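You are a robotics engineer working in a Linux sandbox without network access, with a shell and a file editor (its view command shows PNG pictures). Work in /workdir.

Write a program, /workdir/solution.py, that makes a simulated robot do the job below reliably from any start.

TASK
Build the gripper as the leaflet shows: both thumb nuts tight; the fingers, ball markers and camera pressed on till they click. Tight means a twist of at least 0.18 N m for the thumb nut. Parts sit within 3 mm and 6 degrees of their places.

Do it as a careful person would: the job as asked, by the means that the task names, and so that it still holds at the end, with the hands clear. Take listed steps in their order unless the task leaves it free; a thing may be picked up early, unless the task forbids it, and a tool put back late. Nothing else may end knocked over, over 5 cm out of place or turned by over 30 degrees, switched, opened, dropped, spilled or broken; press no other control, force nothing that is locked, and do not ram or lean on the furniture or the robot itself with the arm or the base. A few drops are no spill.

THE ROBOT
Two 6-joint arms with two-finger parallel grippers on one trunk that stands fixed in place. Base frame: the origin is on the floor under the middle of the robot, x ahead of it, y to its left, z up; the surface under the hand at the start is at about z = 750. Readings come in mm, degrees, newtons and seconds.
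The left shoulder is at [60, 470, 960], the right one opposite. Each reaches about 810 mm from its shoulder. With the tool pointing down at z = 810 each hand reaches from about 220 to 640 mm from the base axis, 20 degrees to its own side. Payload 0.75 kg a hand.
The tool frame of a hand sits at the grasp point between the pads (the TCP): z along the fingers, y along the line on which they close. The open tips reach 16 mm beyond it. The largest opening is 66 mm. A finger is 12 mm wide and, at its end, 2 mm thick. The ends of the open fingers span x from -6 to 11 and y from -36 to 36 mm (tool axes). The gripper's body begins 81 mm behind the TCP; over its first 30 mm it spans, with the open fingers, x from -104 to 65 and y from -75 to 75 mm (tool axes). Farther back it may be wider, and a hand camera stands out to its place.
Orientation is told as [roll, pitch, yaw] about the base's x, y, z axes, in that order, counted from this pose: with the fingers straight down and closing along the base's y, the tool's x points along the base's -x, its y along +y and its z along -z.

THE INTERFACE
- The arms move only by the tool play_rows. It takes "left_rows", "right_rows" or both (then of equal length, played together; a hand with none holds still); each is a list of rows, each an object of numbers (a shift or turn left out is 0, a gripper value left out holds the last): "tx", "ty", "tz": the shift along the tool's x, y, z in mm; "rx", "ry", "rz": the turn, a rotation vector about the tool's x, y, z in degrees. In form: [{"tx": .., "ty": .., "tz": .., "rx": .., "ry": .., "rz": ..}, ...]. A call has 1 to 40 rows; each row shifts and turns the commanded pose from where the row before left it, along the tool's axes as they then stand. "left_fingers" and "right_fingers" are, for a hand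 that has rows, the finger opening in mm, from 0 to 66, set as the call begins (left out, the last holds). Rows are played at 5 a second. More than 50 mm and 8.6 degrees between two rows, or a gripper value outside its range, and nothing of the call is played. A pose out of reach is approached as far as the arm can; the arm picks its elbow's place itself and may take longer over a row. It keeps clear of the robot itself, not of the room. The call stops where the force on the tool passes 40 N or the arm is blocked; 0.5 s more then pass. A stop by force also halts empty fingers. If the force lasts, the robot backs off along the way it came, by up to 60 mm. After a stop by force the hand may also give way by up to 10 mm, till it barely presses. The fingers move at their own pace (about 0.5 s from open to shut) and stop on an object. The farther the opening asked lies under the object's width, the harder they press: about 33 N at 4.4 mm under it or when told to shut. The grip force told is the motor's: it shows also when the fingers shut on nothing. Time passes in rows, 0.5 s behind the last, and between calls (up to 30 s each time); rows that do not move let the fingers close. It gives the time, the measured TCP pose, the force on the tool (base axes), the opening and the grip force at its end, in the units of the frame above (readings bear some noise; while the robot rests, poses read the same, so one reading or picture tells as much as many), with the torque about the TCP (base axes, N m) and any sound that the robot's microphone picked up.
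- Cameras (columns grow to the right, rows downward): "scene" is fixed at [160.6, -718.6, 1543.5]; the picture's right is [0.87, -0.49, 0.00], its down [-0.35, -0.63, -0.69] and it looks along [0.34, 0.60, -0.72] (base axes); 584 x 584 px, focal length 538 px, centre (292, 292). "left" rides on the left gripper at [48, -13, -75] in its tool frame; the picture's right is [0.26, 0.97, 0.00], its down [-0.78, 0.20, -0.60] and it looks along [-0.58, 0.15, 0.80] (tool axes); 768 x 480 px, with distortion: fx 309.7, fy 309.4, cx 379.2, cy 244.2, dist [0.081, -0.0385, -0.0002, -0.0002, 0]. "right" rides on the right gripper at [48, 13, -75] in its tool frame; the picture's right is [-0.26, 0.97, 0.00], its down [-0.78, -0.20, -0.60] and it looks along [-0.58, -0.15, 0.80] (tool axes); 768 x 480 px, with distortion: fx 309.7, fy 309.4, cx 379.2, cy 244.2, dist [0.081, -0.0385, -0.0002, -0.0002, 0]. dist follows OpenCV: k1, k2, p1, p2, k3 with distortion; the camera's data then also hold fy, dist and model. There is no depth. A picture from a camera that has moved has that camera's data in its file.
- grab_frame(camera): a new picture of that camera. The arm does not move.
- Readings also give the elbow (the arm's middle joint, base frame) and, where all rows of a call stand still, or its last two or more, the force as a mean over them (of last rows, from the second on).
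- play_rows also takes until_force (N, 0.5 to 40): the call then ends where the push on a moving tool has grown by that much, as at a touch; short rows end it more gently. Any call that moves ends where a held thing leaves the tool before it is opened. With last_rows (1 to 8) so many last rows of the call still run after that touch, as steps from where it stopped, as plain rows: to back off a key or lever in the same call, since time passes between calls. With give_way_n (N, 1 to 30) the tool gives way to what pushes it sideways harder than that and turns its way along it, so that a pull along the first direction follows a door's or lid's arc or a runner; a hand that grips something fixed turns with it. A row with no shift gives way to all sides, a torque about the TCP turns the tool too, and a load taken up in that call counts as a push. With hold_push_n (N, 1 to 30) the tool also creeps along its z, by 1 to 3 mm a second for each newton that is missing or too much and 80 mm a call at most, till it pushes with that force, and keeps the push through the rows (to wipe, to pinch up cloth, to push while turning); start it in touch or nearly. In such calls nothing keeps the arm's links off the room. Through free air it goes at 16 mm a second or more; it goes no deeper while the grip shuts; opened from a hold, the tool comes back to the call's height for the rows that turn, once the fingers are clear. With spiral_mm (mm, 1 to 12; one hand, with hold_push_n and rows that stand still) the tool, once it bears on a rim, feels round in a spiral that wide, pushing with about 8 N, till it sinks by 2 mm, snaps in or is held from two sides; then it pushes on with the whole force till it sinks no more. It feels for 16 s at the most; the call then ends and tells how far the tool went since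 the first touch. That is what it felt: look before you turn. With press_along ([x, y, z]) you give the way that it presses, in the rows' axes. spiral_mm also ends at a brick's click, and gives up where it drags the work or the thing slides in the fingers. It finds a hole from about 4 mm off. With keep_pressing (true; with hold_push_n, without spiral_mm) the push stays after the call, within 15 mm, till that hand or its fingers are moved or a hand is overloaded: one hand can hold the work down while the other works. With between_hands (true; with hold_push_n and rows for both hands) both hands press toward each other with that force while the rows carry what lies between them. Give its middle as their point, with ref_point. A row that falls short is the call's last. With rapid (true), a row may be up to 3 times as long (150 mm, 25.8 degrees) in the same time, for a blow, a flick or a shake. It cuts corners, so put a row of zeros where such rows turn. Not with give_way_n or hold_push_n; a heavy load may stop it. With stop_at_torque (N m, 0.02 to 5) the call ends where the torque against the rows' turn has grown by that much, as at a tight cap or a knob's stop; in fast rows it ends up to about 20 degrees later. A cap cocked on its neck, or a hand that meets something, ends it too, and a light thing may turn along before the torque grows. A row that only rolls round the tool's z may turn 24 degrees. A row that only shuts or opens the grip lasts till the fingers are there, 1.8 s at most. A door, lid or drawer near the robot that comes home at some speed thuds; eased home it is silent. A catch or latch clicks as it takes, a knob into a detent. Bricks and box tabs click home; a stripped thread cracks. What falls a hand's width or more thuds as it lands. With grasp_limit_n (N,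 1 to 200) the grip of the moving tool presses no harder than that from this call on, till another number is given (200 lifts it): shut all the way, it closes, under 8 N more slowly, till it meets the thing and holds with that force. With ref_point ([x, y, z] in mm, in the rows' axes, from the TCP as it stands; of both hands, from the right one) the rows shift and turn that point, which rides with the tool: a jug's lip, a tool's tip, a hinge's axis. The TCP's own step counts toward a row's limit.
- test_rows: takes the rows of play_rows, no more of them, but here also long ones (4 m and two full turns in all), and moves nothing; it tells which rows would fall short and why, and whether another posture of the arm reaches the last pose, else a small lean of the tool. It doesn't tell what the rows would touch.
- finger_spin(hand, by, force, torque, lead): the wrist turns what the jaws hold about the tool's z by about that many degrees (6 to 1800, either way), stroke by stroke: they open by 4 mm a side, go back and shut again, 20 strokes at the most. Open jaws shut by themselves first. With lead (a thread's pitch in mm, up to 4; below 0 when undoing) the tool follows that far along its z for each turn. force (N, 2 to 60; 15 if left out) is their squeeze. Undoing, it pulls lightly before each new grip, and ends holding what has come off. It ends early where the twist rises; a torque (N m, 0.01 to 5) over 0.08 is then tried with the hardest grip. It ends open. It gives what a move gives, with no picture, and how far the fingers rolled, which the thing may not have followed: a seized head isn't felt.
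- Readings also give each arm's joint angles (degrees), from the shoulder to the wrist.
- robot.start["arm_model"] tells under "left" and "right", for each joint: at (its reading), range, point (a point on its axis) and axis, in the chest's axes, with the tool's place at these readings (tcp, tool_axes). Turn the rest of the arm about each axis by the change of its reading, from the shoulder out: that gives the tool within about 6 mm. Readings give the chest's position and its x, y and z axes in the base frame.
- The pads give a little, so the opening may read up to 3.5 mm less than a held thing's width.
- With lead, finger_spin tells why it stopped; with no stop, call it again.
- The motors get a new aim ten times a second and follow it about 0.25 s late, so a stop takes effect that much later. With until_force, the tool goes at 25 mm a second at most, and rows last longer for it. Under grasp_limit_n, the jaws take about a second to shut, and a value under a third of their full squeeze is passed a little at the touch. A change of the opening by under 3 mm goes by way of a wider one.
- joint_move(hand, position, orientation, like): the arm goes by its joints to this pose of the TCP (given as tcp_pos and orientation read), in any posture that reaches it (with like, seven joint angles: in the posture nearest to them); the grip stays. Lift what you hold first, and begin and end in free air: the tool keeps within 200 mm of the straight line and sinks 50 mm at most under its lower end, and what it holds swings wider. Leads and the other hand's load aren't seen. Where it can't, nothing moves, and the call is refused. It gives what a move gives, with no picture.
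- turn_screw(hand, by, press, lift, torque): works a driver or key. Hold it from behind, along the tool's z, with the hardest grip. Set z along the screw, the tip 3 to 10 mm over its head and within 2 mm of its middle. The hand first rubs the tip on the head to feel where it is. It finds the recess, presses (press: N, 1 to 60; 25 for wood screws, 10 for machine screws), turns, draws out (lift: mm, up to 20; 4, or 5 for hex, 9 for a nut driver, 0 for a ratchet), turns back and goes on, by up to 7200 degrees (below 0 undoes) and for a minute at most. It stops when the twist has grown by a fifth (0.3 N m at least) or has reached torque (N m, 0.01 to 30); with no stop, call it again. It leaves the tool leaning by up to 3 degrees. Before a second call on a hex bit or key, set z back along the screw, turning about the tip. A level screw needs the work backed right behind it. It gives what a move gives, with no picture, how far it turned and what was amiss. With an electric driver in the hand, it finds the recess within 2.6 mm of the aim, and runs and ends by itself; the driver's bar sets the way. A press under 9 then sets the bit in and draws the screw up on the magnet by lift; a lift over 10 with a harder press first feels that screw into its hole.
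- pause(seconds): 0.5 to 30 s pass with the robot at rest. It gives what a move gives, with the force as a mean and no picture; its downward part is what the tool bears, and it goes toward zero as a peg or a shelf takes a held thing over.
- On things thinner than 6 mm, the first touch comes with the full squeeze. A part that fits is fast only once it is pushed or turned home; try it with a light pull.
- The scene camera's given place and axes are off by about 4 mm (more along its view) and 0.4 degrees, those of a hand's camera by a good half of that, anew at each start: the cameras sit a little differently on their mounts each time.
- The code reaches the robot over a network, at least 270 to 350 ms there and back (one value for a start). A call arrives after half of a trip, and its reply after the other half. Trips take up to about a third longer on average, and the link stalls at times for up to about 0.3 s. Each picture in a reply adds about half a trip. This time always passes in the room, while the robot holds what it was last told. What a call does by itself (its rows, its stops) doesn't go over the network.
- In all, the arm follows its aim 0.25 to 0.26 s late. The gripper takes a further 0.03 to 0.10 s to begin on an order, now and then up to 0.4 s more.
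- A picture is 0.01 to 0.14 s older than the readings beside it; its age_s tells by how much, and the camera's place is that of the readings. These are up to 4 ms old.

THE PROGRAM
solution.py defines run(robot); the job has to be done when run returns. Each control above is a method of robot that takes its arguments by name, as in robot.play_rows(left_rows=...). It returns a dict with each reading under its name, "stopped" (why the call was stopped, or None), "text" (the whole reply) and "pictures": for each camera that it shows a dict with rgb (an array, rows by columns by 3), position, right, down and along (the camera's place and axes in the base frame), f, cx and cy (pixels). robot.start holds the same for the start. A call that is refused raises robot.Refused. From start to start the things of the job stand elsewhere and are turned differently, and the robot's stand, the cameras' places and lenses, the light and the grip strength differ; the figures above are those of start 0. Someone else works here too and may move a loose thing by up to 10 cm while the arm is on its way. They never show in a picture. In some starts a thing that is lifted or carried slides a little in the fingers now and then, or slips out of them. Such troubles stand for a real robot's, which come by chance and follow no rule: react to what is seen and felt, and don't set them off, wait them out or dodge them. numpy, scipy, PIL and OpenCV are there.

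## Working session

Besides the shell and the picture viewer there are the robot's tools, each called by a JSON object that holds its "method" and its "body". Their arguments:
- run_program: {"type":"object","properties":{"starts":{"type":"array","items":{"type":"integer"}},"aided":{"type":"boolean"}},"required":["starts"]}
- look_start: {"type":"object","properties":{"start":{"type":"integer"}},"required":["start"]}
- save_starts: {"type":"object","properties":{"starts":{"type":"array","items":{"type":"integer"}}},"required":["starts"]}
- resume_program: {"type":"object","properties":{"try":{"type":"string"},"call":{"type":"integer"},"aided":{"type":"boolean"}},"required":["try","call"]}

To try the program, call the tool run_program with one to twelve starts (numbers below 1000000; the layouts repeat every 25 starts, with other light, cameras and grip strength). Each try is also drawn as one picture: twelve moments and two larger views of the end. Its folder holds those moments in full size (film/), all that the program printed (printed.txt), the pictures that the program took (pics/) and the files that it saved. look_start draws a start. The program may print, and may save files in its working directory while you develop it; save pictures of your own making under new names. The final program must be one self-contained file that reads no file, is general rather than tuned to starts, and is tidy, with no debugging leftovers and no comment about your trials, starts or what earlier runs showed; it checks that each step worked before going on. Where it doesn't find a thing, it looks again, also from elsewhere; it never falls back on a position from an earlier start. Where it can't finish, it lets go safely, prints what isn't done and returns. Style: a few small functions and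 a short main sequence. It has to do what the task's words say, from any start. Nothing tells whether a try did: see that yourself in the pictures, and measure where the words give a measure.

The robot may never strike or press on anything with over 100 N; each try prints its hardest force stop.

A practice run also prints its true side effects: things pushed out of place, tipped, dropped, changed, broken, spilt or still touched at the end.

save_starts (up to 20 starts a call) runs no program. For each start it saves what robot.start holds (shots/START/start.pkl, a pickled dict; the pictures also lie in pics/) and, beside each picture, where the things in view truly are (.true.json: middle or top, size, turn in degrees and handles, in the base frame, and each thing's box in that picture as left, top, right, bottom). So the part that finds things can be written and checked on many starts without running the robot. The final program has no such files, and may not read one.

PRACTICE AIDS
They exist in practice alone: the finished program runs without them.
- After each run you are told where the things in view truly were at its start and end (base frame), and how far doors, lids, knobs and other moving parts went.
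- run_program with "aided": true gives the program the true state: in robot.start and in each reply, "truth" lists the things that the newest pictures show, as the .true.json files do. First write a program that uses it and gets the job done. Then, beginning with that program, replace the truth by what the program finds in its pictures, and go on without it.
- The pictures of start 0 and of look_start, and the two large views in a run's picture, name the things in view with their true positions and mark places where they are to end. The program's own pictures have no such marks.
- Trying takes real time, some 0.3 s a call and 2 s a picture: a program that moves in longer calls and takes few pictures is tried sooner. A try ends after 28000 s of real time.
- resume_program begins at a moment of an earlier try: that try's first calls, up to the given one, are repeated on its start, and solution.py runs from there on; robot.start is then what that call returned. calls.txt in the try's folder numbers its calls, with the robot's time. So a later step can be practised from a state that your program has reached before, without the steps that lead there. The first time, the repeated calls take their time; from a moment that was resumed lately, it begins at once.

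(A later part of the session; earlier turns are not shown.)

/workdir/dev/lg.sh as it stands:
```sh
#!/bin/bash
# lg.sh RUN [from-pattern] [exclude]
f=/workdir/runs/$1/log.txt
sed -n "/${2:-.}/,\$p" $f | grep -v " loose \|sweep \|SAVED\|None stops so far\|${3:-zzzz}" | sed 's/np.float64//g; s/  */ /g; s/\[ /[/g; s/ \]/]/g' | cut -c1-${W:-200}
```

```bash
cd /workdir; for s in 4 14 21 16; do echo "## $s"; W=150 dev/lg.sh 024_start$s "===== 9" "creep\| load \| line \|File\|\^\|^ \|height\| base \|refit" | sed 's/np.True_/T/g; s/> play_rows None //' | head -42; done
```

```text
## 4
571|1454 ===== 9 finger wall 1767
573|1461 plans [((0.1), 9, 'right', 0, 16, 36, [431.0, -317.0, 785.0], T), ((0.1), 9, 'right', 0, 16, 36, [387.0, -87.0, 780.0], T)]
575|1470 seat rack 0.68 [-0.67 -0.84 0.14 0.53 -0.21 0.46] TRUE [-0.9 1. -0.1] yaw 1 tilt 0
583|1490 at grasp [0.82 1.09 0.72 -0.11 0.4 0.06] gap 15.4 16
594|1513 peck [-1.03 0.62 7.42 0.13 0.2 0.11] [-0.2, -0.6, 3.3] False
595|1513 at [-0.82 0.55 7.72 0.06 0.27 0.12]
596|1516 heard: snap
596|1516 lowered [-0.51 0.19 0.41 -0.13 0.14 -0.22] [-0.2, 0.1, 5.2] True
600|1521 seat finger 0.51 [-0.39 -1.94 -1.31 -0.15 0.63 0.02] TRUE [-1. -3.8 0.5] yaw 1 tilt 5
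600|1521 ===== 10 finger wall 1848
600|1521 plans [((0.1), 10, 'right', 0, 16, 36, [431.0, -317.0, 785.0], T)]
602|1531 seat rack 0.63 [2.22 -0.71 0.09 0.05 0.22 0.22] TRUE [2.2 0.3 -0.1] yaw 0 tilt 0
610|1552 at grasp [0. -2.21 2.38 0.31 0.23 0.09] gap 15.4 16
624|1582 peck [-0.35 -0.8 9.99 0.08 0.42 0.11] [-0.1, 1.5, 2.7] False
625|1582 at [-0.22 -0.9 9.88 -0.02 0.35 0.01]
626|1585 heard: snap
626|1585 lowered [-0.84 -0.81 0.27 -0.14 0.24 0.17] [0.6, 2.3, 5.8] True
630|1590 seat finger 0.57 [-0.16 -2.34 -1.76 -0.14 0.1 0.66] TRUE [-0.8 -4.9 0.5] yaw 0 tilt 5
632|1598 seat finger 0.59 [-1.2 -1.8 0.97 3.3 0.02 0.5] TRUE [-0.8 -4.9 0.5] yaw 0 tilt 5
634|1604 seat finger 0.72 [-1.39 -1.86 -0.17 4.34 -0.24 0.66] TRUE [-0.8 -4.9 0.5] yaw 0 tilt 5
634|1604 TROUBLE finger it does not sit in its place
640|1633 plans [((0.5), 10, 'left', 0, 14.3, 34.3, [285.0, 21.0, 856.0], T)]
649|1662 at grasp [0.86 -1.41 -1.09 0.26 0.23 -0.48] gap 13.3 14.3
650|1664 lowered [0.14 0.2 -0.05 -0.01 0. 0.05] [-7.1, 10.5, 0.9] False
652|1667 bear 5 0 [1.44 0.47 -0.39 -0.13 -0.21 -0.11] [-2.1, 2.2, 7.3] False
654|1673 bear 5 2.5 [-0.12 -0.06 -0.27 0.01 0.08 -0.12] [-2.7, 5.3, 7.6] False
656|1676 bear 9 0 [-0.12 -0.94 -0.55 -0.6 0.22 0.14] [-3.9, 7.4, 16.5] False
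659|1680 bear 14 0 [1.38 -2.73 -1.84 -0.99 -0. -0.26] [-1.8, 0.8, 22.1] False
662|1685 heard: pop
670|1698 peck [-0.13 0.97 8.4 0.28 0.03 -0.21] [0.2, -0.2, 3.8] False
671|1698 at [-0.45 0.98 8.16 0.28 0.11 -0.12]
672|1701 heard: snap
672|1701 lowered [-0.06 0.14 -0.78 0.18 0.02 0.01] [1.6, -3.4, 3.9] True
676|1706 seat finger 0.48 [-0.01 -2.14 -1.26 -0.83 -0.43 0.46] TRUE [0.1 -4.8 0.5] yaw 0 tilt 5
676|1706 ===== 11 ball marker wall 2140
676|1706 plans [((2.3), 12, 'right', -10, 16, 36, [387.0, 25.0, 776.0], T), ((2.3), 12, 'right', -10, 16, 36, [502.0, -370.0, 775.0], T)
686|1734 at grasp [-0. -0.24 -0.17 0.02 -0. -0.03] gap 14.4 16
699|1763 peck [0.24 1.39 5.83 -0.06 0.03 0.34] [0.4, 0.8, 2.9] False
700|1763 at [1.9 6.47 6.32 7.92 -1.92 -0.03]
701|1769 bear 2.5 2.5 [1.81 6.04 3.02 0.21 0.14 0.76] [3.9, 17.4, -2.2] False
702|1769 at [2.43 5.64 3.11 -0.5 0.4 0.51]
703|1775 bear 2.5 4 [2.33 5.62 2.2 0.45 -0.02 0.56] [4.2, 16.3, -1.1] False
## 14
595|1463 ===== 9 finger wall 2123
595|1463 plans [((0.1), 10, 'right', 0, 16, 36, [567.0, -412.0, 782.0], T), ((10.6), 10, 'right', 30, 19.4, 39.4, [741.0, -518.0, 779.0], np.Tr
599|1482 seat rack 0.63 [-0.93 -0.96 0.17 -0.15 -0.25 1.] TRUE [-0.5 0.2 -0.1] yaw 1 tilt 0
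607|1502 at grasp [1.97 -0.96 1.78 0.18 0.31 -0.47] gap 15.4 16
618|1527 peck [-3.2 0.09 13.95 0.17 0.73 -0.] [2.4, 5.6, 9.4] False
619|1530 peck [2.8 -0.17 7.84 0.18 -0.37 0.14] [-2.7, -4.1, 1.3] False
620|1530 at [3.18 -0.06 7.8 0.17 -0.5 0.15]
621|1532 lowered [-0.19 0.17 0.37 -0.14 0.2 -0.15] [-0.2, -0.3, 2.5] False
623|1535 heard: snap
623|1535 bear 5 0 [0.95 0.43 -0.57 0.07 -0.18 0.09] [-4.8, -5.9, 9.6] True
627|1541 seat finger 0.48 [0.44 -1.31 -0.72 -0.9 -0.34 -0.46] TRUE [1. -3.8 0.5] yaw 0 tilt 4
629|1548 seat finger 0.72 [0.11 -0.97 0.6 3.53 0.03 0.2] TRUE [1. -3.8 0.5] yaw 0 tilt 4
631|1553 seat finger 0.77 [0.07 -0.72 -0.08 3.59 -0.36 0.34] TRUE [1. -3.8 0.5] yaw 0 tilt 4
631|1553 ===== 10 finger wall 2246
631|1553 plans [((13.0), 9, 'right', 30, 14.3, 34.3, [741.0, -518.0, 779.0], T), ((11.5), None, 'right', 40, 19.4, 39.4, [741.0, -518.0, 779.0]
641|1582 at grasp [0.3 -0.88 1.33 0.22 -0.16 0.11] gap 18.9 19.4
648|1603 put [1.35 0.26 -1.97 0.03 -0.24 0.23]
650|1607 plans [((0.1), 9, 'right', 0, 16, 36, [326.0, -252.0, 781.0], T)]
653|1618 seat rack 0.63 [1.66 -0.79 0.39 0.33 0.64 0.07] TRUE [1.6 1.1 -0.1] yaw 1 tilt 0
661|1638 at grasp [-0.74 -0.27 -1.89 -0.18 0.19 -0.29] gap 15.2 16
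669|1655 peck [-0.26 0.05 9.38 -0.2 -0.16 0.35] [0.1, 0.8, 2.7] False
670|1655 at [-0.24 0.06 9.34 -0.21 -0.16 0.27]
671|1659 heard: snap
671|1659 lowered [0.21 0.8 -0.09 -0. -0.16 0.2] [0.3, -2.1, 7.6] True
675|1665 seat finger 0.48 [0.33 -1.7 -1.52 -1.87 0.05 -0.34] TRUE [-0.1 -3.1 0.5] yaw 1 tilt 5
677|1669 seat finger 0.55 [-0.33 -1.23 0.86 3.48 -0.11 0.26] TRUE [-0.1 -3.1 0.5] yaw 1 tilt 5
679|1679 seat finger 0.83 [0.41 -1.6 1.53 3.56 -0.36 1.11] TRUE [-0.1 -3.1 0.5] yaw 1 tilt 5
679|1679 TROUBLE finger it does not sit in its place
685|1708 plans [((0.5), 9, 'right', 0, 14.3, 34.3, [281.0, -66.0, 856.0], T)]
692|1726 at grasp [-1.46 -0.78 1.17 0.05 -0.21 0.37] gap 13.4 14.3
693|1728 lowered [0.62 -0.3 0.7 -0.12 -0.18 0.09] [5.9, 8.6, 0.7] False
695|1730 bear 5 0 [-1.38 1.54 0.1 0.24 0.19 0.27] [-5.0, -7.3, 2.5] False
697|1737 bear 5 2.5 [0.09 -0.77 -0.39 -0.15 0.17 0.31] [4.1, 7.2, 6.4] False
699|1740 bear 9 0 [0.04 -0.3 -0.61 -0.35 -0.19 0.02] [0.4, 0.8, 15.0] False
702|1745 bear 14 0 [-0.11 -0.39 -0.78 -0.16 -0.01 0.28] [-0.1, -0.5, 21.7] False
705|1749 heard: pop
711|1760 peck [2.38 -0.17 13.48 -0.08 -0.49 0.36] [1.2, 4.2, 11.0] False
712|1763 peck [-0.19 -0.17 13.87 -0.28 -0.4 0.07] [0.1, 0.6, 8.2] False
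713|1766 peck [0.53 -0.67 13.17 -0.29 -0.62 -0.63] [2.4, 4.0, 12.1] False
714|1766 at [0.39 -0.13 14.56 0.76 0.05 -0.62]
715|1772 bear 2.5 2.5 [0.12 -1.51 14.81 -0.43 -0.32 0.03] [6.2, 8.1, 3.8] False
716|1772 at [-0.46 -1.11 14.75 -0.32 -0.6 -0.09]
## 21
585|1427 ===== 9 finger wall 1929
585|1427 plans [((0.1), 10, 'right', 0, 16, 36, [558.0, -307.0, 783.0], T), ((21.7), 10, 'right', -40, 19.4, 39.4, [785.0, -397.0, 781.0], np.T
589|1444 seat rack 0.64 [1.43 -0.77 -0.14 0.24 0.2 0.45] TRUE [1. 0.9 -0.1] yaw 0 tilt 0
597|1466 at grasp [-0.58 -0.52 1.04 0.1 -0.08 0.11] gap 15.2 16
611|1498 peck [-2.84 0.31 13.72 0.43 0.74 -0.71] [4.4, 7.1, 8.3] False
612|1500 peck [0.42 -1.02 8.87 -0.1 0.11 0.2] [-1.2, 0.1, 1.6] False
613|1500 at [0.71 -0.78 9.01 -0.22 -0.07 0.22]
614|1503 lowered [-0.09 1.23 0.5 0.26 0.16 0.18] [-1.3, -1.1, 4.3] False
616|1506 heard: snap
616|1506 bear 5 0 [1.26 0.18 -0.52 -0.08 -0.23 -0.69] [-3.2, -6.6, 10.0] True
620|1512 seat finger 0.56 [0.48 -1.63 -1.92 0.12 -0.47 0.59] TRUE [1.2 -4. 0.5] yaw 1 tilt 5
620|1512 ===== 10 finger wall 2073
620|1512 plans [((14.6), None, 'right', 50, 19.4, 39.4, [785.0, -397.0, 781.0], T)]
628|1536 at grasp [-1.73 -1.12 0.87 0.02 -0.06 0.31] gap 20.6 19.4
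636|1560 put [0.59 0.01 -0.79 -0.1 -0.11 0.15]
638|1564 plans [((0.1), 9, 'right', 0, 16, 36, [275.0, -253.0, 781.0], T)]
640|1570 seat rack 0.66 [-0.22 -0.67 0.35 0.54 0.42 0.79] TRUE [-0. 0.8 -0.1] yaw 1 tilt 0
648|1588 at grasp [-0.39 -0.99 1.81 0.16 -0.02 -0.05] gap 15.1 16
656|1605 peck [-0.17 0.14 7.07 -0.06 -0.12 0.05] [1.1, 0.5, 2.9] False
657|1605 at [-0.33 0.15 7. 0.19 -0.09 0.12]
658|1607 heard: snap
658|1607 lowered [-0.84 -0.51 -0.17 -0.51 0.08 0.16] [0.2, -0.4, 5.6] True
662|1613 seat finger 0.85 [-0.21 -1.56 0.67 3.56 0.31 -0.35] TRUE [-0.1 -3.8 0.5] yaw 0 tilt 5
664|1620 seat finger 0.66 [-0.36 -1.18 1.26 4.47 -0.21 -0.] TRUE [-0.1 -3.8 0.5] yaw 0 tilt 5
666|1625 seat finger 0.81 [0.28 -1.01 1.22 3.48 -0.21 0.51] TRUE [-0.1 -3.8 0.5] yaw 0 tilt 5
666|1625 TROUBLE finger it does not sit in its place
669|1638 plans [((0.5), 9, 'right', 0, 14.3, 34.3, [279.0, -71.0, 858.0], T)]
678|1666 at grasp [-0.22 -0.1 0.52 0.02 -0.06 0.34] gap 13.4 14.3
679|1667 lowered [-0.88 -0.72 0.87 -0.06 -0.09 -0.45] [6.4, 7.9, 0.5] False
681|1670 bear 5 0 [-0.64 0.87 0.29 -0.33 0.37 0.4] [0.0, -0.3, 2.9] False
683|1676 bear 5 2.5 [0.74 0.79 -0.01 0.1 0.05 -0.27] [4.3, 6.9, 8.1] False
685|1679 bear 9 0 [0.5 1.01 -0.04 -0.43 -0.12 0.34] [2.7, 5.5, 11.9] False
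688|1683 bear 14 0 [-0.15 0.46 -0.64 0.02 0.12 0.28] [-3.9, -6.6, 19.1] False
691|1687 heard: pop
696|1695 peck [1.78 0.66 14.68 -0.04 -0.51 0.26] [0.6, 3.0, 10.9] False
697|1698 peck [0.38 -1.65 14.8 -0.15 -0.31 -0.05] [0.6, 1.7, 11.6] False
698|1700 peck [0.17 -1.39 14.26 -0.37 -0.22 -0.24] [2.9, 3.2, 11.2] False
699|1700 at [-0.14 -0.54 14.7 0.46 0.1 -0.15]
700|1706 bear 2.5 2.5 [-1.13 -1.16 14.79 -0.05 0.1 -0.03] [6.1, 8.0, 4.0] False
701|1706 at [-1.2 -1.4 14.87 0.02 0.06 0.02]
702|1713 bear 2.5 4 [-1.83 1.25 10.01 0.2 0.64 -0.19] [6.5, 9.7, -0.5] False
703|1713 at [-1.87 1.86 10.24 0.84 0.55 -0.19]
## 16
687|1594 ===== 9 finger wall 2248
687|1594 plans [((0.1), 10, 'right', 0, 16, 36, [427.0, -197.0, 782.0], T), ((8.1), 10, 'right', -30, 19.4, 39.4, [713.0, -328.0, 779.0], np.Tr
689|1600 seat rack 0.64 [1.64 -0.49 0.5 -0.22 0.3 0.42] TRUE [0.8 1.1 -0.1] yaw 0 tilt 0
697|1620 at grasp [0.59 1.72 0.52 -0.05 0.28 -0.01] gap 15.4 16
707|1641 peck [-3.82 -0.67 13.86 -0. 0.64 0.5] [3.9, 6.7, 10.4] False
708|1644 peck [0.26 0.5 13.95 0.34 0.25 -0.48] [0.3, 1.4, 9.4] False
709|1647 peck [-1.84 -0.42 13.88 0.01 0.65 0.11] [2.6, 7.6, 7.6] False
710|1647 at [-2.17 -0.14 14.16 0.12 0.64 0.09]
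711|1653 bear 2.5 2.5 [-0.17 -0.59 14.44 0.13 -0.06 0.28] [-5.5, -10.7, 0.7] False
712|1653 at [-0.27 -0.52 14.52 0.18 -0.02 0.2]
713|1659 bear 2.5 4 [-0.85 -2.29 14.37 -0.23 0.18 0.19] [-6.1, -11.2, 1.7] False
714|1659 at [-0.85 -2.24 14.42 -0.27 0.18 0.21]
721|1671 peck [-2.13 -1.28 14.07 -0.06 0.77 0.27] [-1.8, -2.6, 8.4] False
722|1674 peck [-1.6 0.95 14.22 0.46 0.58 -0.32] [2.8, 6.6, 11.0] False
723|1676 peck [-1.12 -0.06 14.18 0.13 0.87 0.38] [2.1, 5.9, 11.1] False
724|1676 at [-1.74 0.1 14.33 0.07 0.9 0.29]
725|1683 bear 2.5 2.5 [0.53 -0.05 14.81 0.2 0.21 -0.11] [-5.7, -9.5, 3.5] False
726|1683 at [1.01 -0.32 14.69 0.18 -0.03 -0.23]
727|1689 bear 2.5 4 [1.14 -2.95 8.78 -0.43 -0.44 0.28] [-7.6, -11.7, -0.4] False
728|1689 at [0.7 -2.6 8.4 -0.46 -0.44 0.11]
729|1691 lowered [-0.98 -1.03 0.15 0.02 0.26 0.25] [-1.0, -0.3, 4.7] False
731|1694 heard: snap
731|1694 bear 5 0 [-0.67 -0.06 -0.46 -0.04 -0.1 0.] [-2.6, -3.0, 11.3] True
735|1700 seat finger 0.46 [0.04 -2.79 -1.37 -0.25 0.14 0.13] TRUE [-0.7 -5.5 0.5] yaw 0 tilt 5
737|1706 seat finger 0.46 [-0.65 -2.67 0.02 -0.25 0.13 2.34] TRUE [-0.7 -5.5 0.5] yaw 0 tilt 5
737|1706 ===== 10 finger wall 2423
737|1706 plans [((11.7), 9, 'right', 20, 19.4, 39.4, [713.0, -328.0, 779.0], T), ((10.0), None, 'right', -30, 19.4, 39.4, [713.0, -328.0, 779.0
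744|1723 at grasp [1.5 1.17 2.27 -0.11 0.34 -0.1] gap 18.9 19.4
751|1742 put [-0.8 -0.38 -1.71 -0.15 0.17 0.54]
753|1745 plans [((0.1), 9, 'right', 0, 16, 36, [315.0, -253.0, 781.0], T)]
755|1750 seat rack 0.63 [0.71 -1.32 0.21 -0. 0.1 0.58] TRUE [-0.2 1. -0.1] yaw 1 tilt 0
762|1769 at grasp [-0.74 0.75 0.45 0.03 0.17 0.18] gap 15.2 16
774|1800 put [-0.5 1.38 -1.2 0.08 0.06 0.24]
779|1814 base? 0.18 [279.2 -41.39 749.22 0.05 -0.05 77.68]
782|1828 base? 0.24 [281.64 -37.95 749.44 0.35 -0.72 85.11]
785|1840 base? 0.09 [267.16 58.58 750.91 -0.05 0.2 164.09]
788|1854 base? 0.11 [276.57 7.91 750.44 0.37 0.03 172.47]
788|1854 base? 0.06 [190.8 265.71 750.8 -0.1 0.1 93.67]
791|1871 base? 0.07 [145.02 -192.75 750.53 0.06 0.18 -86.]
794|1886 base? 0.11 [273.94 -130.63 751.62 0.16 0.21 0.26]
797|1898 base? 0.11 [251.9 -34.84 750.25 -0.13 -0.14 -74.16]
797|1898 base? 0.08 [143.84 -84.35 750.94 0.18 0.22 89.67]
```

```bash
cd /workdir; wc -l src/*.py; cat src/a_geom.py src/b_shape.py src/c_parts.py
```

```text
    86 src/a_geom.py
   136 src/b_shape.py
   187 src/c_parts.py
   148 src/d_see.py
   227 src/e_find.py
   183 src/f_arm.py
    91 src/g_hand.py
   183 src/h_plan.py
   227 src/i_bench.py
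   267 src/j_moves.py
   268 src/k_build.py
    41 src/l_main.py
  2044 total
import contextlib
import functools
import itertools
import math
import re

import cv2
import numpy as np
from scipy.spatial.transform import Rotation

# ---------------------------------------------------------------- poses (4 x 4 matrices; mm and degrees)


def shift(x=0.0, y=0.0, z=0.0):
    pose = np.eye(4)
    pose[:3, 3] = x, y, z
    return pose


def turn(x=0.0, y=0.0, z=0.0):
    pose = np.eye(4)
    pose[:3, :3] = cv2.Rodrigues(np.radians([x, y, z], dtype=float))[0]
    return pose


def inv(pose):
    out = np.eye(4)
    out[:3, :3] = pose[:3, :3].T
    out[:3, 3] = -pose[:3, :3].T @ pose[:3, 3]
    return out


def apply(pose, points):
    return np.asarray(points, float) @ pose[:3, :3].T + pose[:3, 3]


def rotvec(pose):
    return Rotation.from_matrix(pose[:3, :3]).as_rotvec(degrees=True)


def twist(pose):
    return np.r_[pose[:3, 3], rotvec(pose)]


def untwist(six):
    return shift(*six[:3]) @ turn(*six[3:])


def norm(vector):
    return float(np.linalg.norm(vector))


def heading(vector):
    return math.degrees(math.atan2(vector[1], vector[0]))


def acos(cosine):
    return math.degrees(math.acos(min(1.0, max(-1.0, cosine))))


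def wrap(angle, period=360.0):
    return (angle + period / 2) % period - period / 2


def gap_between(a, b):
    """Distance and angle between two poses."""
    step = twist(inv(a) @ b)
    return norm(step[:3]), norm(step[3:])


def blend(a, b, part):
    return a @ untwist(twist(inv(a) @ b) * part)


def distant(points, spacing):
    """Some of the points, no two of them nearer than the spacing."""
    kept = []
    for point in points:
        if all(norm(point - other) > spacing for other in kept):
            kept.append(point)
    return kept


DOWN = turn(y=180)
TABLE = 750.0

# ---------------------------------------------------------------- shapes

CORNER, ROUND, RIM = range(3)
PAINTS = ("metal", "black", "white", "brass", "orange", "red", "blue", "green")


class Shape:
    """A rigid thing: convex solids that hide what is behind them, and the edges that a camera sees."""

    def __init__(self, pitch=2.5):
        self.pitch, self.edges, self.spots, self.solids, self.blocks = pitch, [], [], [], []

    def edge(self, point, tangent, face_a, face_b, radius, paint, weight, kind=CORNER):
        if weight:
            self.edges.append((*point, *tangent, *face_a, *face_b, radius, PAINTS.index(paint), weight, kind))

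    def line(self, start, end, face_a, face_b, radius, paint, weight, kind=CORNER):
        start, end = np.array(start, float), np.array(end, float)
        count = max(1, round(norm(end - start) / self.pitch))
        for part in (np.arange(count) + 0.5) / count:
            self.edge(start + part * (end - start), (end - start) / norm(end - start),
                      face_a, face_b, radius, paint, weight, kind)

    def circle(self, x, y, z, radius, up, out, paint, weight, kind=CORNER):
        for angle in np.linspace(0, 2 * np.pi, max(10, round(2 * np.pi * radius / self.pitch)), endpoint=False):
            c, s = np.cos(angle), np.sin(angle)
            self.edge((x + radius * c, y + radius * s, z), (-s, c, 0), (0, 0, up), (out * c, out * s, 0),
                      0, paint, weight, kind)

    def solid(self, low, high, round_sides=False, radius=0.0):
        low, high = np.array(low, float), np.array(high, float)
        middle, half = (low + high) / 2, (high - low) / 2
        ways = np.r_[np.eye(3), np.array([[1, 1, 0], [1, -1, 0]]) / np.sqrt(2)]
        reach = np.r_[half, [half[0] if round_sides else (half[0] + half[1]) / np.sqrt(2)] * 2]
        core = reach * np.where(round_sides, (0.92, 0.92, 1, 0.92, 0.92), 1) - 0.35 - 0.6 * radius
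        self.solids.append(np.c_[ways, ways @ middle, np.maximum(core, 0.1)])
        self.blocks.append((*middle, *half, round_sides))

    def box(self, xs, ys, zs, paint, radius=0.0, weight=1.0, foot=1.0, spots=True):
        low, high = np.array([xs, ys, zs], float).T
        self.solid(low, high, radius=radius)
        for a, b, c in ((0, 1, 2), (1, 2, 0), (2, 0, 1)):
            for side_b, side_c in itertools.product((-1, 1), repeat=2):
                face_b, face_c = side_b * np.eye(3)[b], side_c * np.eye(3)[c]
                middle = (low + high) / 2 + (face_b + face_c) * ((high - low) / 2 - radius)
                along = np.eye(3)[a] * ((high - low)[a] / 2 - radius)
                share = foot if (face_b + face_c)[2] < 0 else 1
                self.line(middle - along, middle + along, face_b, face_c, radius, paint, weight * share)
            if spots:
                steps = [np.linspace(-1, 1, 2 * max(2, int((high - low)[k] / 12)) + 1)[1::2] for k in (b, c)]
                for side, u, v in itertools.product((-1, 1), *steps):
                    unit = side * np.eye(3)[a] + u * np.eye(3)[b] + v * np.eye(3)[c]
                    self.spot((low + high) / 2 + unit * (high - low) / 2, side * np.eye(3)[a], paint)

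    def spot(self, point, face, paint):
        self.spots.append((*point, *face, PAINTS.index(paint)))

    def rod(self, x, y, zs, radius, paint, weight=1.0, top=1.0, foot=1.0):
        self.solid((x - radius, y - radius, zs[0]), (x + radius, y + radius, zs[1]), True)
        self.circle(x, y, zs[1], radius, 1, 1, paint, weight * top)
        self.circle(x, y, zs[0], radius, -1, 1, paint, weight * foot)
        for ends in (zs, zs[::-1]):
            self.line((x, y, ends[0]), (x, y, ends[1]), (0, 0, 0), (0, 0, 0), radius, paint, weight, ROUND)
        for angle in np.arange(8) * np.pi / 4:
            out = np.array([np.cos(angle), np.sin(angle), 0])
            self.spot((x, y, zs[1]) + 0.75 * radius * out, (0, 0, 1), paint)
            self.spot((x, y, zs[0]) + 0.75 * radius * out, (0, 0, -1), paint)
            self.spot((x, y, np.mean(zs)) + radius * out, out, paint)

    def peg(self, x, y, zs, radius, tip, paint, weight=1.0):
        """A rod whose last 3 mm taper to the radius `tip`."""
        self.rod(x, y, (zs[0], zs[1] - 3), radius, paint, weight, top=0)
        self.solid((x - tip, y - tip, zs[1] - 3), (x + tip, y + tip, zs[1]), True)
        self.circle(x, y, zs[1], tip, 1, 1, paint, weight)

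    def square_peg(self, x, y, zs, half, tip, paint):
        self.box((x - half, x + half), (y - half, y + half), (zs[0], zs[1] - 3), paint, 0.5)
        self.box((x - tip, x + tip), (y - tip, y + tip), (zs[1] - 0.6, zs[1]), paint, foot=0, spots=False)

    def ball(self, z, radius, paint, weight=1.0):
        self.solid(np.array([0, 0, z]) - 0.72 * radius, np.array([0, 0, z]) + 0.72 * radius, True)
        for way in ball_directions(40):
            self.edge((0, 0, z), way, (0, 0, 0), (0, 0, 0), radius, paint, 0.6 * weight, ROUND)
        for way in ball_directions(16):
            self.spot((0, 0, z) + radius * way, way, paint)

    def hole(self, x, y, z, radius, paint, weight=1.0, up=1):
        self.circle(x, y, z, radius, up, -1, paint, weight, RIM)

    def window(self, xs, ys, z, paint, weight=1.0, up=1):
        for k, inward in ((0, 1), (1, -1)):
            self.line((xs[k], ys[0], z), (xs[k], ys[1], z), (0, 0, up), (inward, 0, 0), 0, paint, weight, RIM)
            self.line((xs[0], ys[k], z), (xs[1], ys[k], z), (0, 0, up), (0, inward, 0), 0, paint, weight, RIM)

    def finish(self):
        """Pack the lists into arrays and drop edges that lie flat against another solid."""
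        self.edges, self.spots, self.solids, self.blocks = map(np.array, (self.edges, self.spots, self.solids, self.blocks))
        point, face_a, face_b, radius = self.edges[:, :3], self.edges[:, 6:9], self.edges[:, 9:12], self.edges[:, 12:13]
        corner = point + radius * (face_a + face_b)
        a, b = self.inside(corner + 0.2 * (face_a - face_b)), self.inside(corner + 0.2 * (face_b - face_a))
        both = self.inside(corner + 0.2 * (face_a + face_b))
        seam = (self.edges[:, 15] == CORNER) & (((a | b) & ~both) | (a & b))
        self.edges = self.edges[~seam]
        self.low = (self.blocks[:, :3] - self.blocks[:, 3:6]).min(0)
        self.high = (self.blocks[:, :3] + self.blocks[:, 3:6]).max(0)
        self.middle, self.size = (self.low + self.high) / 2, norm(self.high - self.low)
        return self

    def inside(self, points):
        return self.distances(points) < 0

    def distances(self, points):
        """How far each point (own axes) lies outside the shape."""
        off, is_round = np.abs(points[:, None] - self.blocks[:, :3]), self.blocks[:, 6] > 0
        off[:, is_round, 0] = np.hypot(off[:, is_round, 0], off[:, is_round, 1])
        out = off - self.blocks[:, 3:6]
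        out[:, is_round, 1] = -100
        return (np.linalg.norm(out.clip(0), axis=2) + out.max(2).clip(None, 0)).min(1)

    def hides(self, points, eye):
        """Which points (own axes) lie behind a solid, as seen from `eye`."""
        ways = self.solids[..., :3].reshape(-1, 3)
        start = ways @ eye - self.solids[..., 3].ravel()
        reach = self.solids[..., 4].ravel()
        rate = 1 / ((points - eye) @ ways.T + 1e-9)
        middle, half = (-start * rate).reshape(len(points), -1, 5), np.abs(reach * rate).reshape(len(points), -1, 5)
        enter, leave = (middle - half).max(2), (middle + half).min(2)
        return ((enter < leave) & (enter < 0.997) & (leave > 0)).any(1)


def ball_directions(count):
    height = 1 - (2 * np.arange(count) + 1) / count
    angle = 2.39996 * np.arange(count)
    return np.c_[np.sqrt(1 - height ** 2) * np.cos(angle), np.sqrt(1 - height ** 2) * np.sin(angle), height]



# ---------------------------------------------------------------- the parts (z = 0 is each one's underside)


def base_shape():
    shape = Shape(4)
    shape.box((-105, 105), (-60, 60), (0, 10), "metal", 2.3, weight=0.6, foot=0.6)
    for k in (-1, 1):
        shape.box((75 * k - 9.65, 75 * k + 9.65), (-27.7, 27.7), (10, 43.5), "black", 1)
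        shape.peg(75 * k, 0, (43.5, 75), 2.85, 2, "metal")
        shape.rod(50 * k, 47, (10, 13.2), 8.95, "black")
        shape.peg(50 * k, 47, (13.2, 24.5), 3.5, 2.65, "metal")
        for y, out_x, out_y, in_x, in_y in ((0, 17.7, 17.7, 14.8, 14.8), (23.45, 28.4, 5.05, 25.5, 2.15)):
            shape.box((-out_x, out_x), sorted((y + k * in_y, y + k * out_y)), (10, 20.5), "black")
            shape.box(sorted((k * in_x, k * out_x)), (y - in_y, y + in_y), (10, 20.5), "black")
    shape.box((-9, 9), (-55, -37), (10, 27.9), "black", 1)
    shape.square_peg(0, -46, (27.9, 42), 5.15, 3.55, "metal")
    return shape.finish()


def motor_shape():
    shape = Shape(2)
    shape.box((-14.1, 14.1), (-14.1, 14.1), (0, 31.6), "metal", 1.5, spots=False)
    shape.rod(0, 0, (31.6, 32.6), 8, "metal", 0.6)
    shape.peg(0, 0, (32.6, 52.6), 4.16, 3, "metal")
    for side in (turn(z=angle) for angle in (0, 90, 180, 270)):
        for z, up in ((7.6, -1), (25, 1)):
            shape.line(*apply(side, [(14.1, -12, z), (14.1, 12, z)]), side[:3, 0], (0, 0, up), 0, "black", 1, RIM)
        for y, z in itertools.product((-8, 0, 8), (12, 20)):
            shape.spot(apply(side, (14.1, y, z)), side[:3, 0], "black")
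    return shape.finish()


def board_shape():
    shape = Shape()
    shape.box((-25, 25), (-1.5, 1.5), (0, 30), "green")
    return shape.finish()


def deck_shape():
    shape = Shape(4)
    shape.box((-85, 85), (-28, 28), (0, 6.2), "blue")
    for k in (-1, 1):
        shape.box(sorted((50.1 * k, 85 * k)), (-28, 28), (6.2, 17), "blue")
        shape.box((-50.1, 50.1), sorted((24.35 * k, 28 * k)), (6.2, 17), "blue")
        shape.box(sorted((17.3 * k, 50.1 * k)), (-9.05, 9.05), (6.2, 17), "blue")
        shape.hole(75 * k, 0, 17, 3.7, "metal")
    shape.hole(0, 0, 6.2, 5.2, "metal")
    shape.finish()
    shape.edges[(np.abs(shape.edges[:, :2]) < (60, 26)).all(1), 13] = PAINTS.index("metal")
    return shape


def pinion_shape():
    shape = Shape(1.5)
    shape.rod(0, 0, (0, 10.5), 11.9, "brass", 0.2)
    shape.rod(0, 0, (10.5, 23.8), 6.9, "brass", foot=0.3)
    shape.hole(0, 0, 23.8, 4.2, "metal")
    shape.finish()
    shape.edges[shape.edges[:, 2] > 10.6, 13] = PAINTS.index("metal")
    return shape


def rack_shape():
    shape = Shape()
    shape.box((-30, 30), (-5.5, 5.6), (0, 10), "white")
    shape.edges = [edge for edge in shape.edges if edge[1] > -5 or abs(edge[3]) < 0.5]
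    shape.box((-25.6, -14.4), (-5.6, 5.6), (10, 25.8), "white", 0.5)
    shape.square_peg(-20, 0, (25.8, 41.3), 4, 3, "white")
    for x in np.arange(-27.2, 28, 3.9):
        shape.line((x - 1, -8.1, 10), (x + 1, -8.1, 10), (0, 0, 1), (0, -1, 0), 0, "white", 0.7)
        shape.line((x + 1, -5.5, 10), (x + 2.9, -5.5, 10), (0, 0, 1), (0, -1, 0), 0, "white", 0.7, RIM)
        for k in (-1, 1):
            shape.line((x + k, -8.1, 10), (x + k, -5.5, 10), (0, 0, 1), (k, 0, 0), 0, "white", 0.7, RIM)
    return shape.finish()


def cover_shape():
    shape = Shape(4)
    shape.box((-85, 85), (-28, 28), (0, 7), "metal")
    shape.hole(0, 0, 7, 7.7, "metal")
    for k in (-1, 1):
        shape.hole(75 * k, 0, 7, 3.65, "metal")
        shape.window(sorted((9 * k, 47 * k)), sorted((-10.15 * k, -24.55 * k)), 7, "metal")
    return shape.finish()


def nut_shape():
    shape = Shape(2)
    shape.rod(0, 0, (0, 4), 7, "brass", 0)
    shape.rod(0, 0, (4, 14), 12.5, "brass")
    shape.hole(0, 0, 14, 3.25, "metal")
    shape.hole(0, 0, 0, 3.25, "metal", up=-1)
    return shape.finish()


def finger_shape():
    shape = Shape()
    shape.box((-8, 8), (-27, 8), (0, 22), "orange", 0.5)
    shape.box((-6, 6), (-27, -7.6), (22, 62), "orange", 1)
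    shape.box((6, 8.3), (-26.3, -8.3), (37, 61.3), "black", 0.5)
    return shape.finish()


def marker_shape():
    shape = Shape()
    shape.rod(0, 0, (0, 30), 7.85, "black")
    shape.rod(0, 0, (30, 37), 2.5, "black", 0.5, top=0)
    shape.ball(43, 7.9, "white")
    return shape.finish()


def camera_shape():
    shape = Shape()
    shape.box((-16.9, 16.9), (-11.95, 11.95), (0, 29.8), "red", 1)
    shape.rod(0, 0, (29.8, 36), 7.8, "black")
    shape.hole(0, 0, 36, 5.45, "metal")
    return shape.finish()


def leaflet_shape():
    """The leaflet's sheet and the prop behind it; z is toward the reader."""
    shape = Shape(100)
    for depth, low, high in ((20, 0, 297), (80, -20, 170), (160, -60, 80)):
        shape.box((-210, 210), (max(low, 0), high), (-depth, 0), "white", spots=False)
    return shape.finish()


class Kind:
    """A sort of part.

    turns: how often it looks the same in a full turn (0: it is round). grips: (point, closing way, width).
    falls: turns that bring it to its other ways of lying. wobble: how far (mm, degrees) it may lie off the bare table.
    """

    def __init__(self, name, shape, paint, turns, grips, falls=(), wobble=(2.5, 0.7)):
        self.name, self.shape, self.paint, self.turns = name, shape, paint, turns
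        self.grips, self.falls, self.wobble = grips, falls, wobble
        self.long = shape.size > 100
        self.spacing, self.detail = (80, 85) if self.long else (45, 55)
        self.yields = ((0,), (0, -5, 5, -10, 10)) if self.long else ((0, -12, 12, -24, 24), (0, -8, 8))


SIDEWAYS, ENDWAYS, ASLANT = [(90, 0, 0), (-90, 0, 0)], [(0, 90, 0), (0, -90, 0)], [(17, 0, 0)]
BASE = Kind("base", base_shape(), "black", 1, [((0, 0, 19.5), 0, 35.4), ((0, 5.4, 19.5), 90, 46.2)], wobble=(1, 0.5))
MOTOR = Kind("motor", motor_shape(), "black", 4, [((0, 0, 22), 0, 28)], SIDEWAYS[:1])
BOARD = Kind("driver board", board_shape(), "green", 2, [((0, 0, 22), 0, 50)], SIDEWAYS[:1], (4, 3))
DECK = Kind("deck", deck_shape(), "blue", 2, [((0, 0, 11), 90, 56)], ASLANT + SIDEWAYS[:1], (11, 8))
PINION = Kind("pinion", pinion_shape(), "brass", 0, [((0, 0, 21.5), 0, 14)], [(90, 0, 0), (110, 0, 0), (180, 0, 0)])
RACK = Kind("rack", rack_shape(), "white", 1, [((-20, 0, 21), 90, 11.5), ((-20, 0, 21), 0, 11)], SIDEWAYS)
COVER = Kind("cover", cover_shape(), "metal", 2, [((0, 0, 9), 90, 56)], ASLANT, (13, 5))
NUT = Kind("thumb nut", nut_shape(), "brass", 0, [((0, 1.5, 11), 0, 25)], SIDEWAYS[:1])
FINGER = Kind("finger", finger_shape(), "orange", 1,
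              [((0, -1, 18), 0, 16), ((1.15, -17.3, 48), 0, 14.3), ((0, -17.3, 42), 90, 19.4)], SIDEWAYS[:1] + ENDWAYS)
MARKER = Kind("ball marker", marker_shape(), "black", 0, [((0, 0, 23), 0, 16)], SIDEWAYS[:1])
CAMERA = Kind("camera", camera_shape(), "red", 2, [((0, 0, 22), 0, 34), ((0, 0, 22), 90, 24)], SIDEWAYS[:1] + ENDWAYS[:1])
PARTS = (MOTOR, BOARD, DECK, PINION, RACK, COVER, NUT, FINGER, MARKER, CAMERA)
LEAFLET = Kind("leaflet", leaflet_shape(), "white", 1, [])
LEAFLET_PRINT = [(-200, 73, 270, 290), (60, 182, 8, 72), (-85, 0, 18, 70), (-190, -135, 12, 60),
                 *[(u - 30, u + 30, v - 22, v + 22) for u in range(-160, 161, 80) for v in (128, 218)]]


class Step:
    """One part of the leaflet: its place on the base, how deep it slides on, and from how high it must come.

    lean: the turn that dips one corner into a pocket that has no chamfer. finish: "click" or "screw".
    host: the step of a sliding part that carries this one; the place is then counted from that part.
    """

    def __init__(self, kind, place, depth, rise=0.0, lean=None, finish=None, host=None):
        self.kind, self.place, self.depth, self.rise = kind, place, depth, max(depth, rise)
        self.lean, self.finish, self.host = lean, finish, host


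HALVES = (turn(z=0), turn(z=180))
RACK_STEPS = [Step(RACK, half @ shift(-8, 17.5, 50), 11) for half in HALVES]
STEPS = [Step(MOTOR, shift(z=10), 10.5, lean=(5.5, -5.5)),
         Step(BOARD, shift(0, 23.45, 10), 10.5, lean=(6, -3.5)),
         Step(DECK, shift(z=44), 31),
         Step(PINION, shift(z=50), 12.6),
         *RACK_STEPS,
         Step(COVER, shift(z=61), 14, 30),
         *[Step(NUT, half @ shift(75, 0, 68), 7, finish="screw") for half in HALVES],
         *[Step(FINGER, shift(-20, 0, 26), 15, finish="click", host=rack) for rack in RACK_STEPS],
         *[Step(MARKER, shift(x, 47, 13.2), 11.5, finish="click") for x in (-50, 50)],
         Step(CAMERA, shift(0, -46, 28), 14, finish="click")]
```

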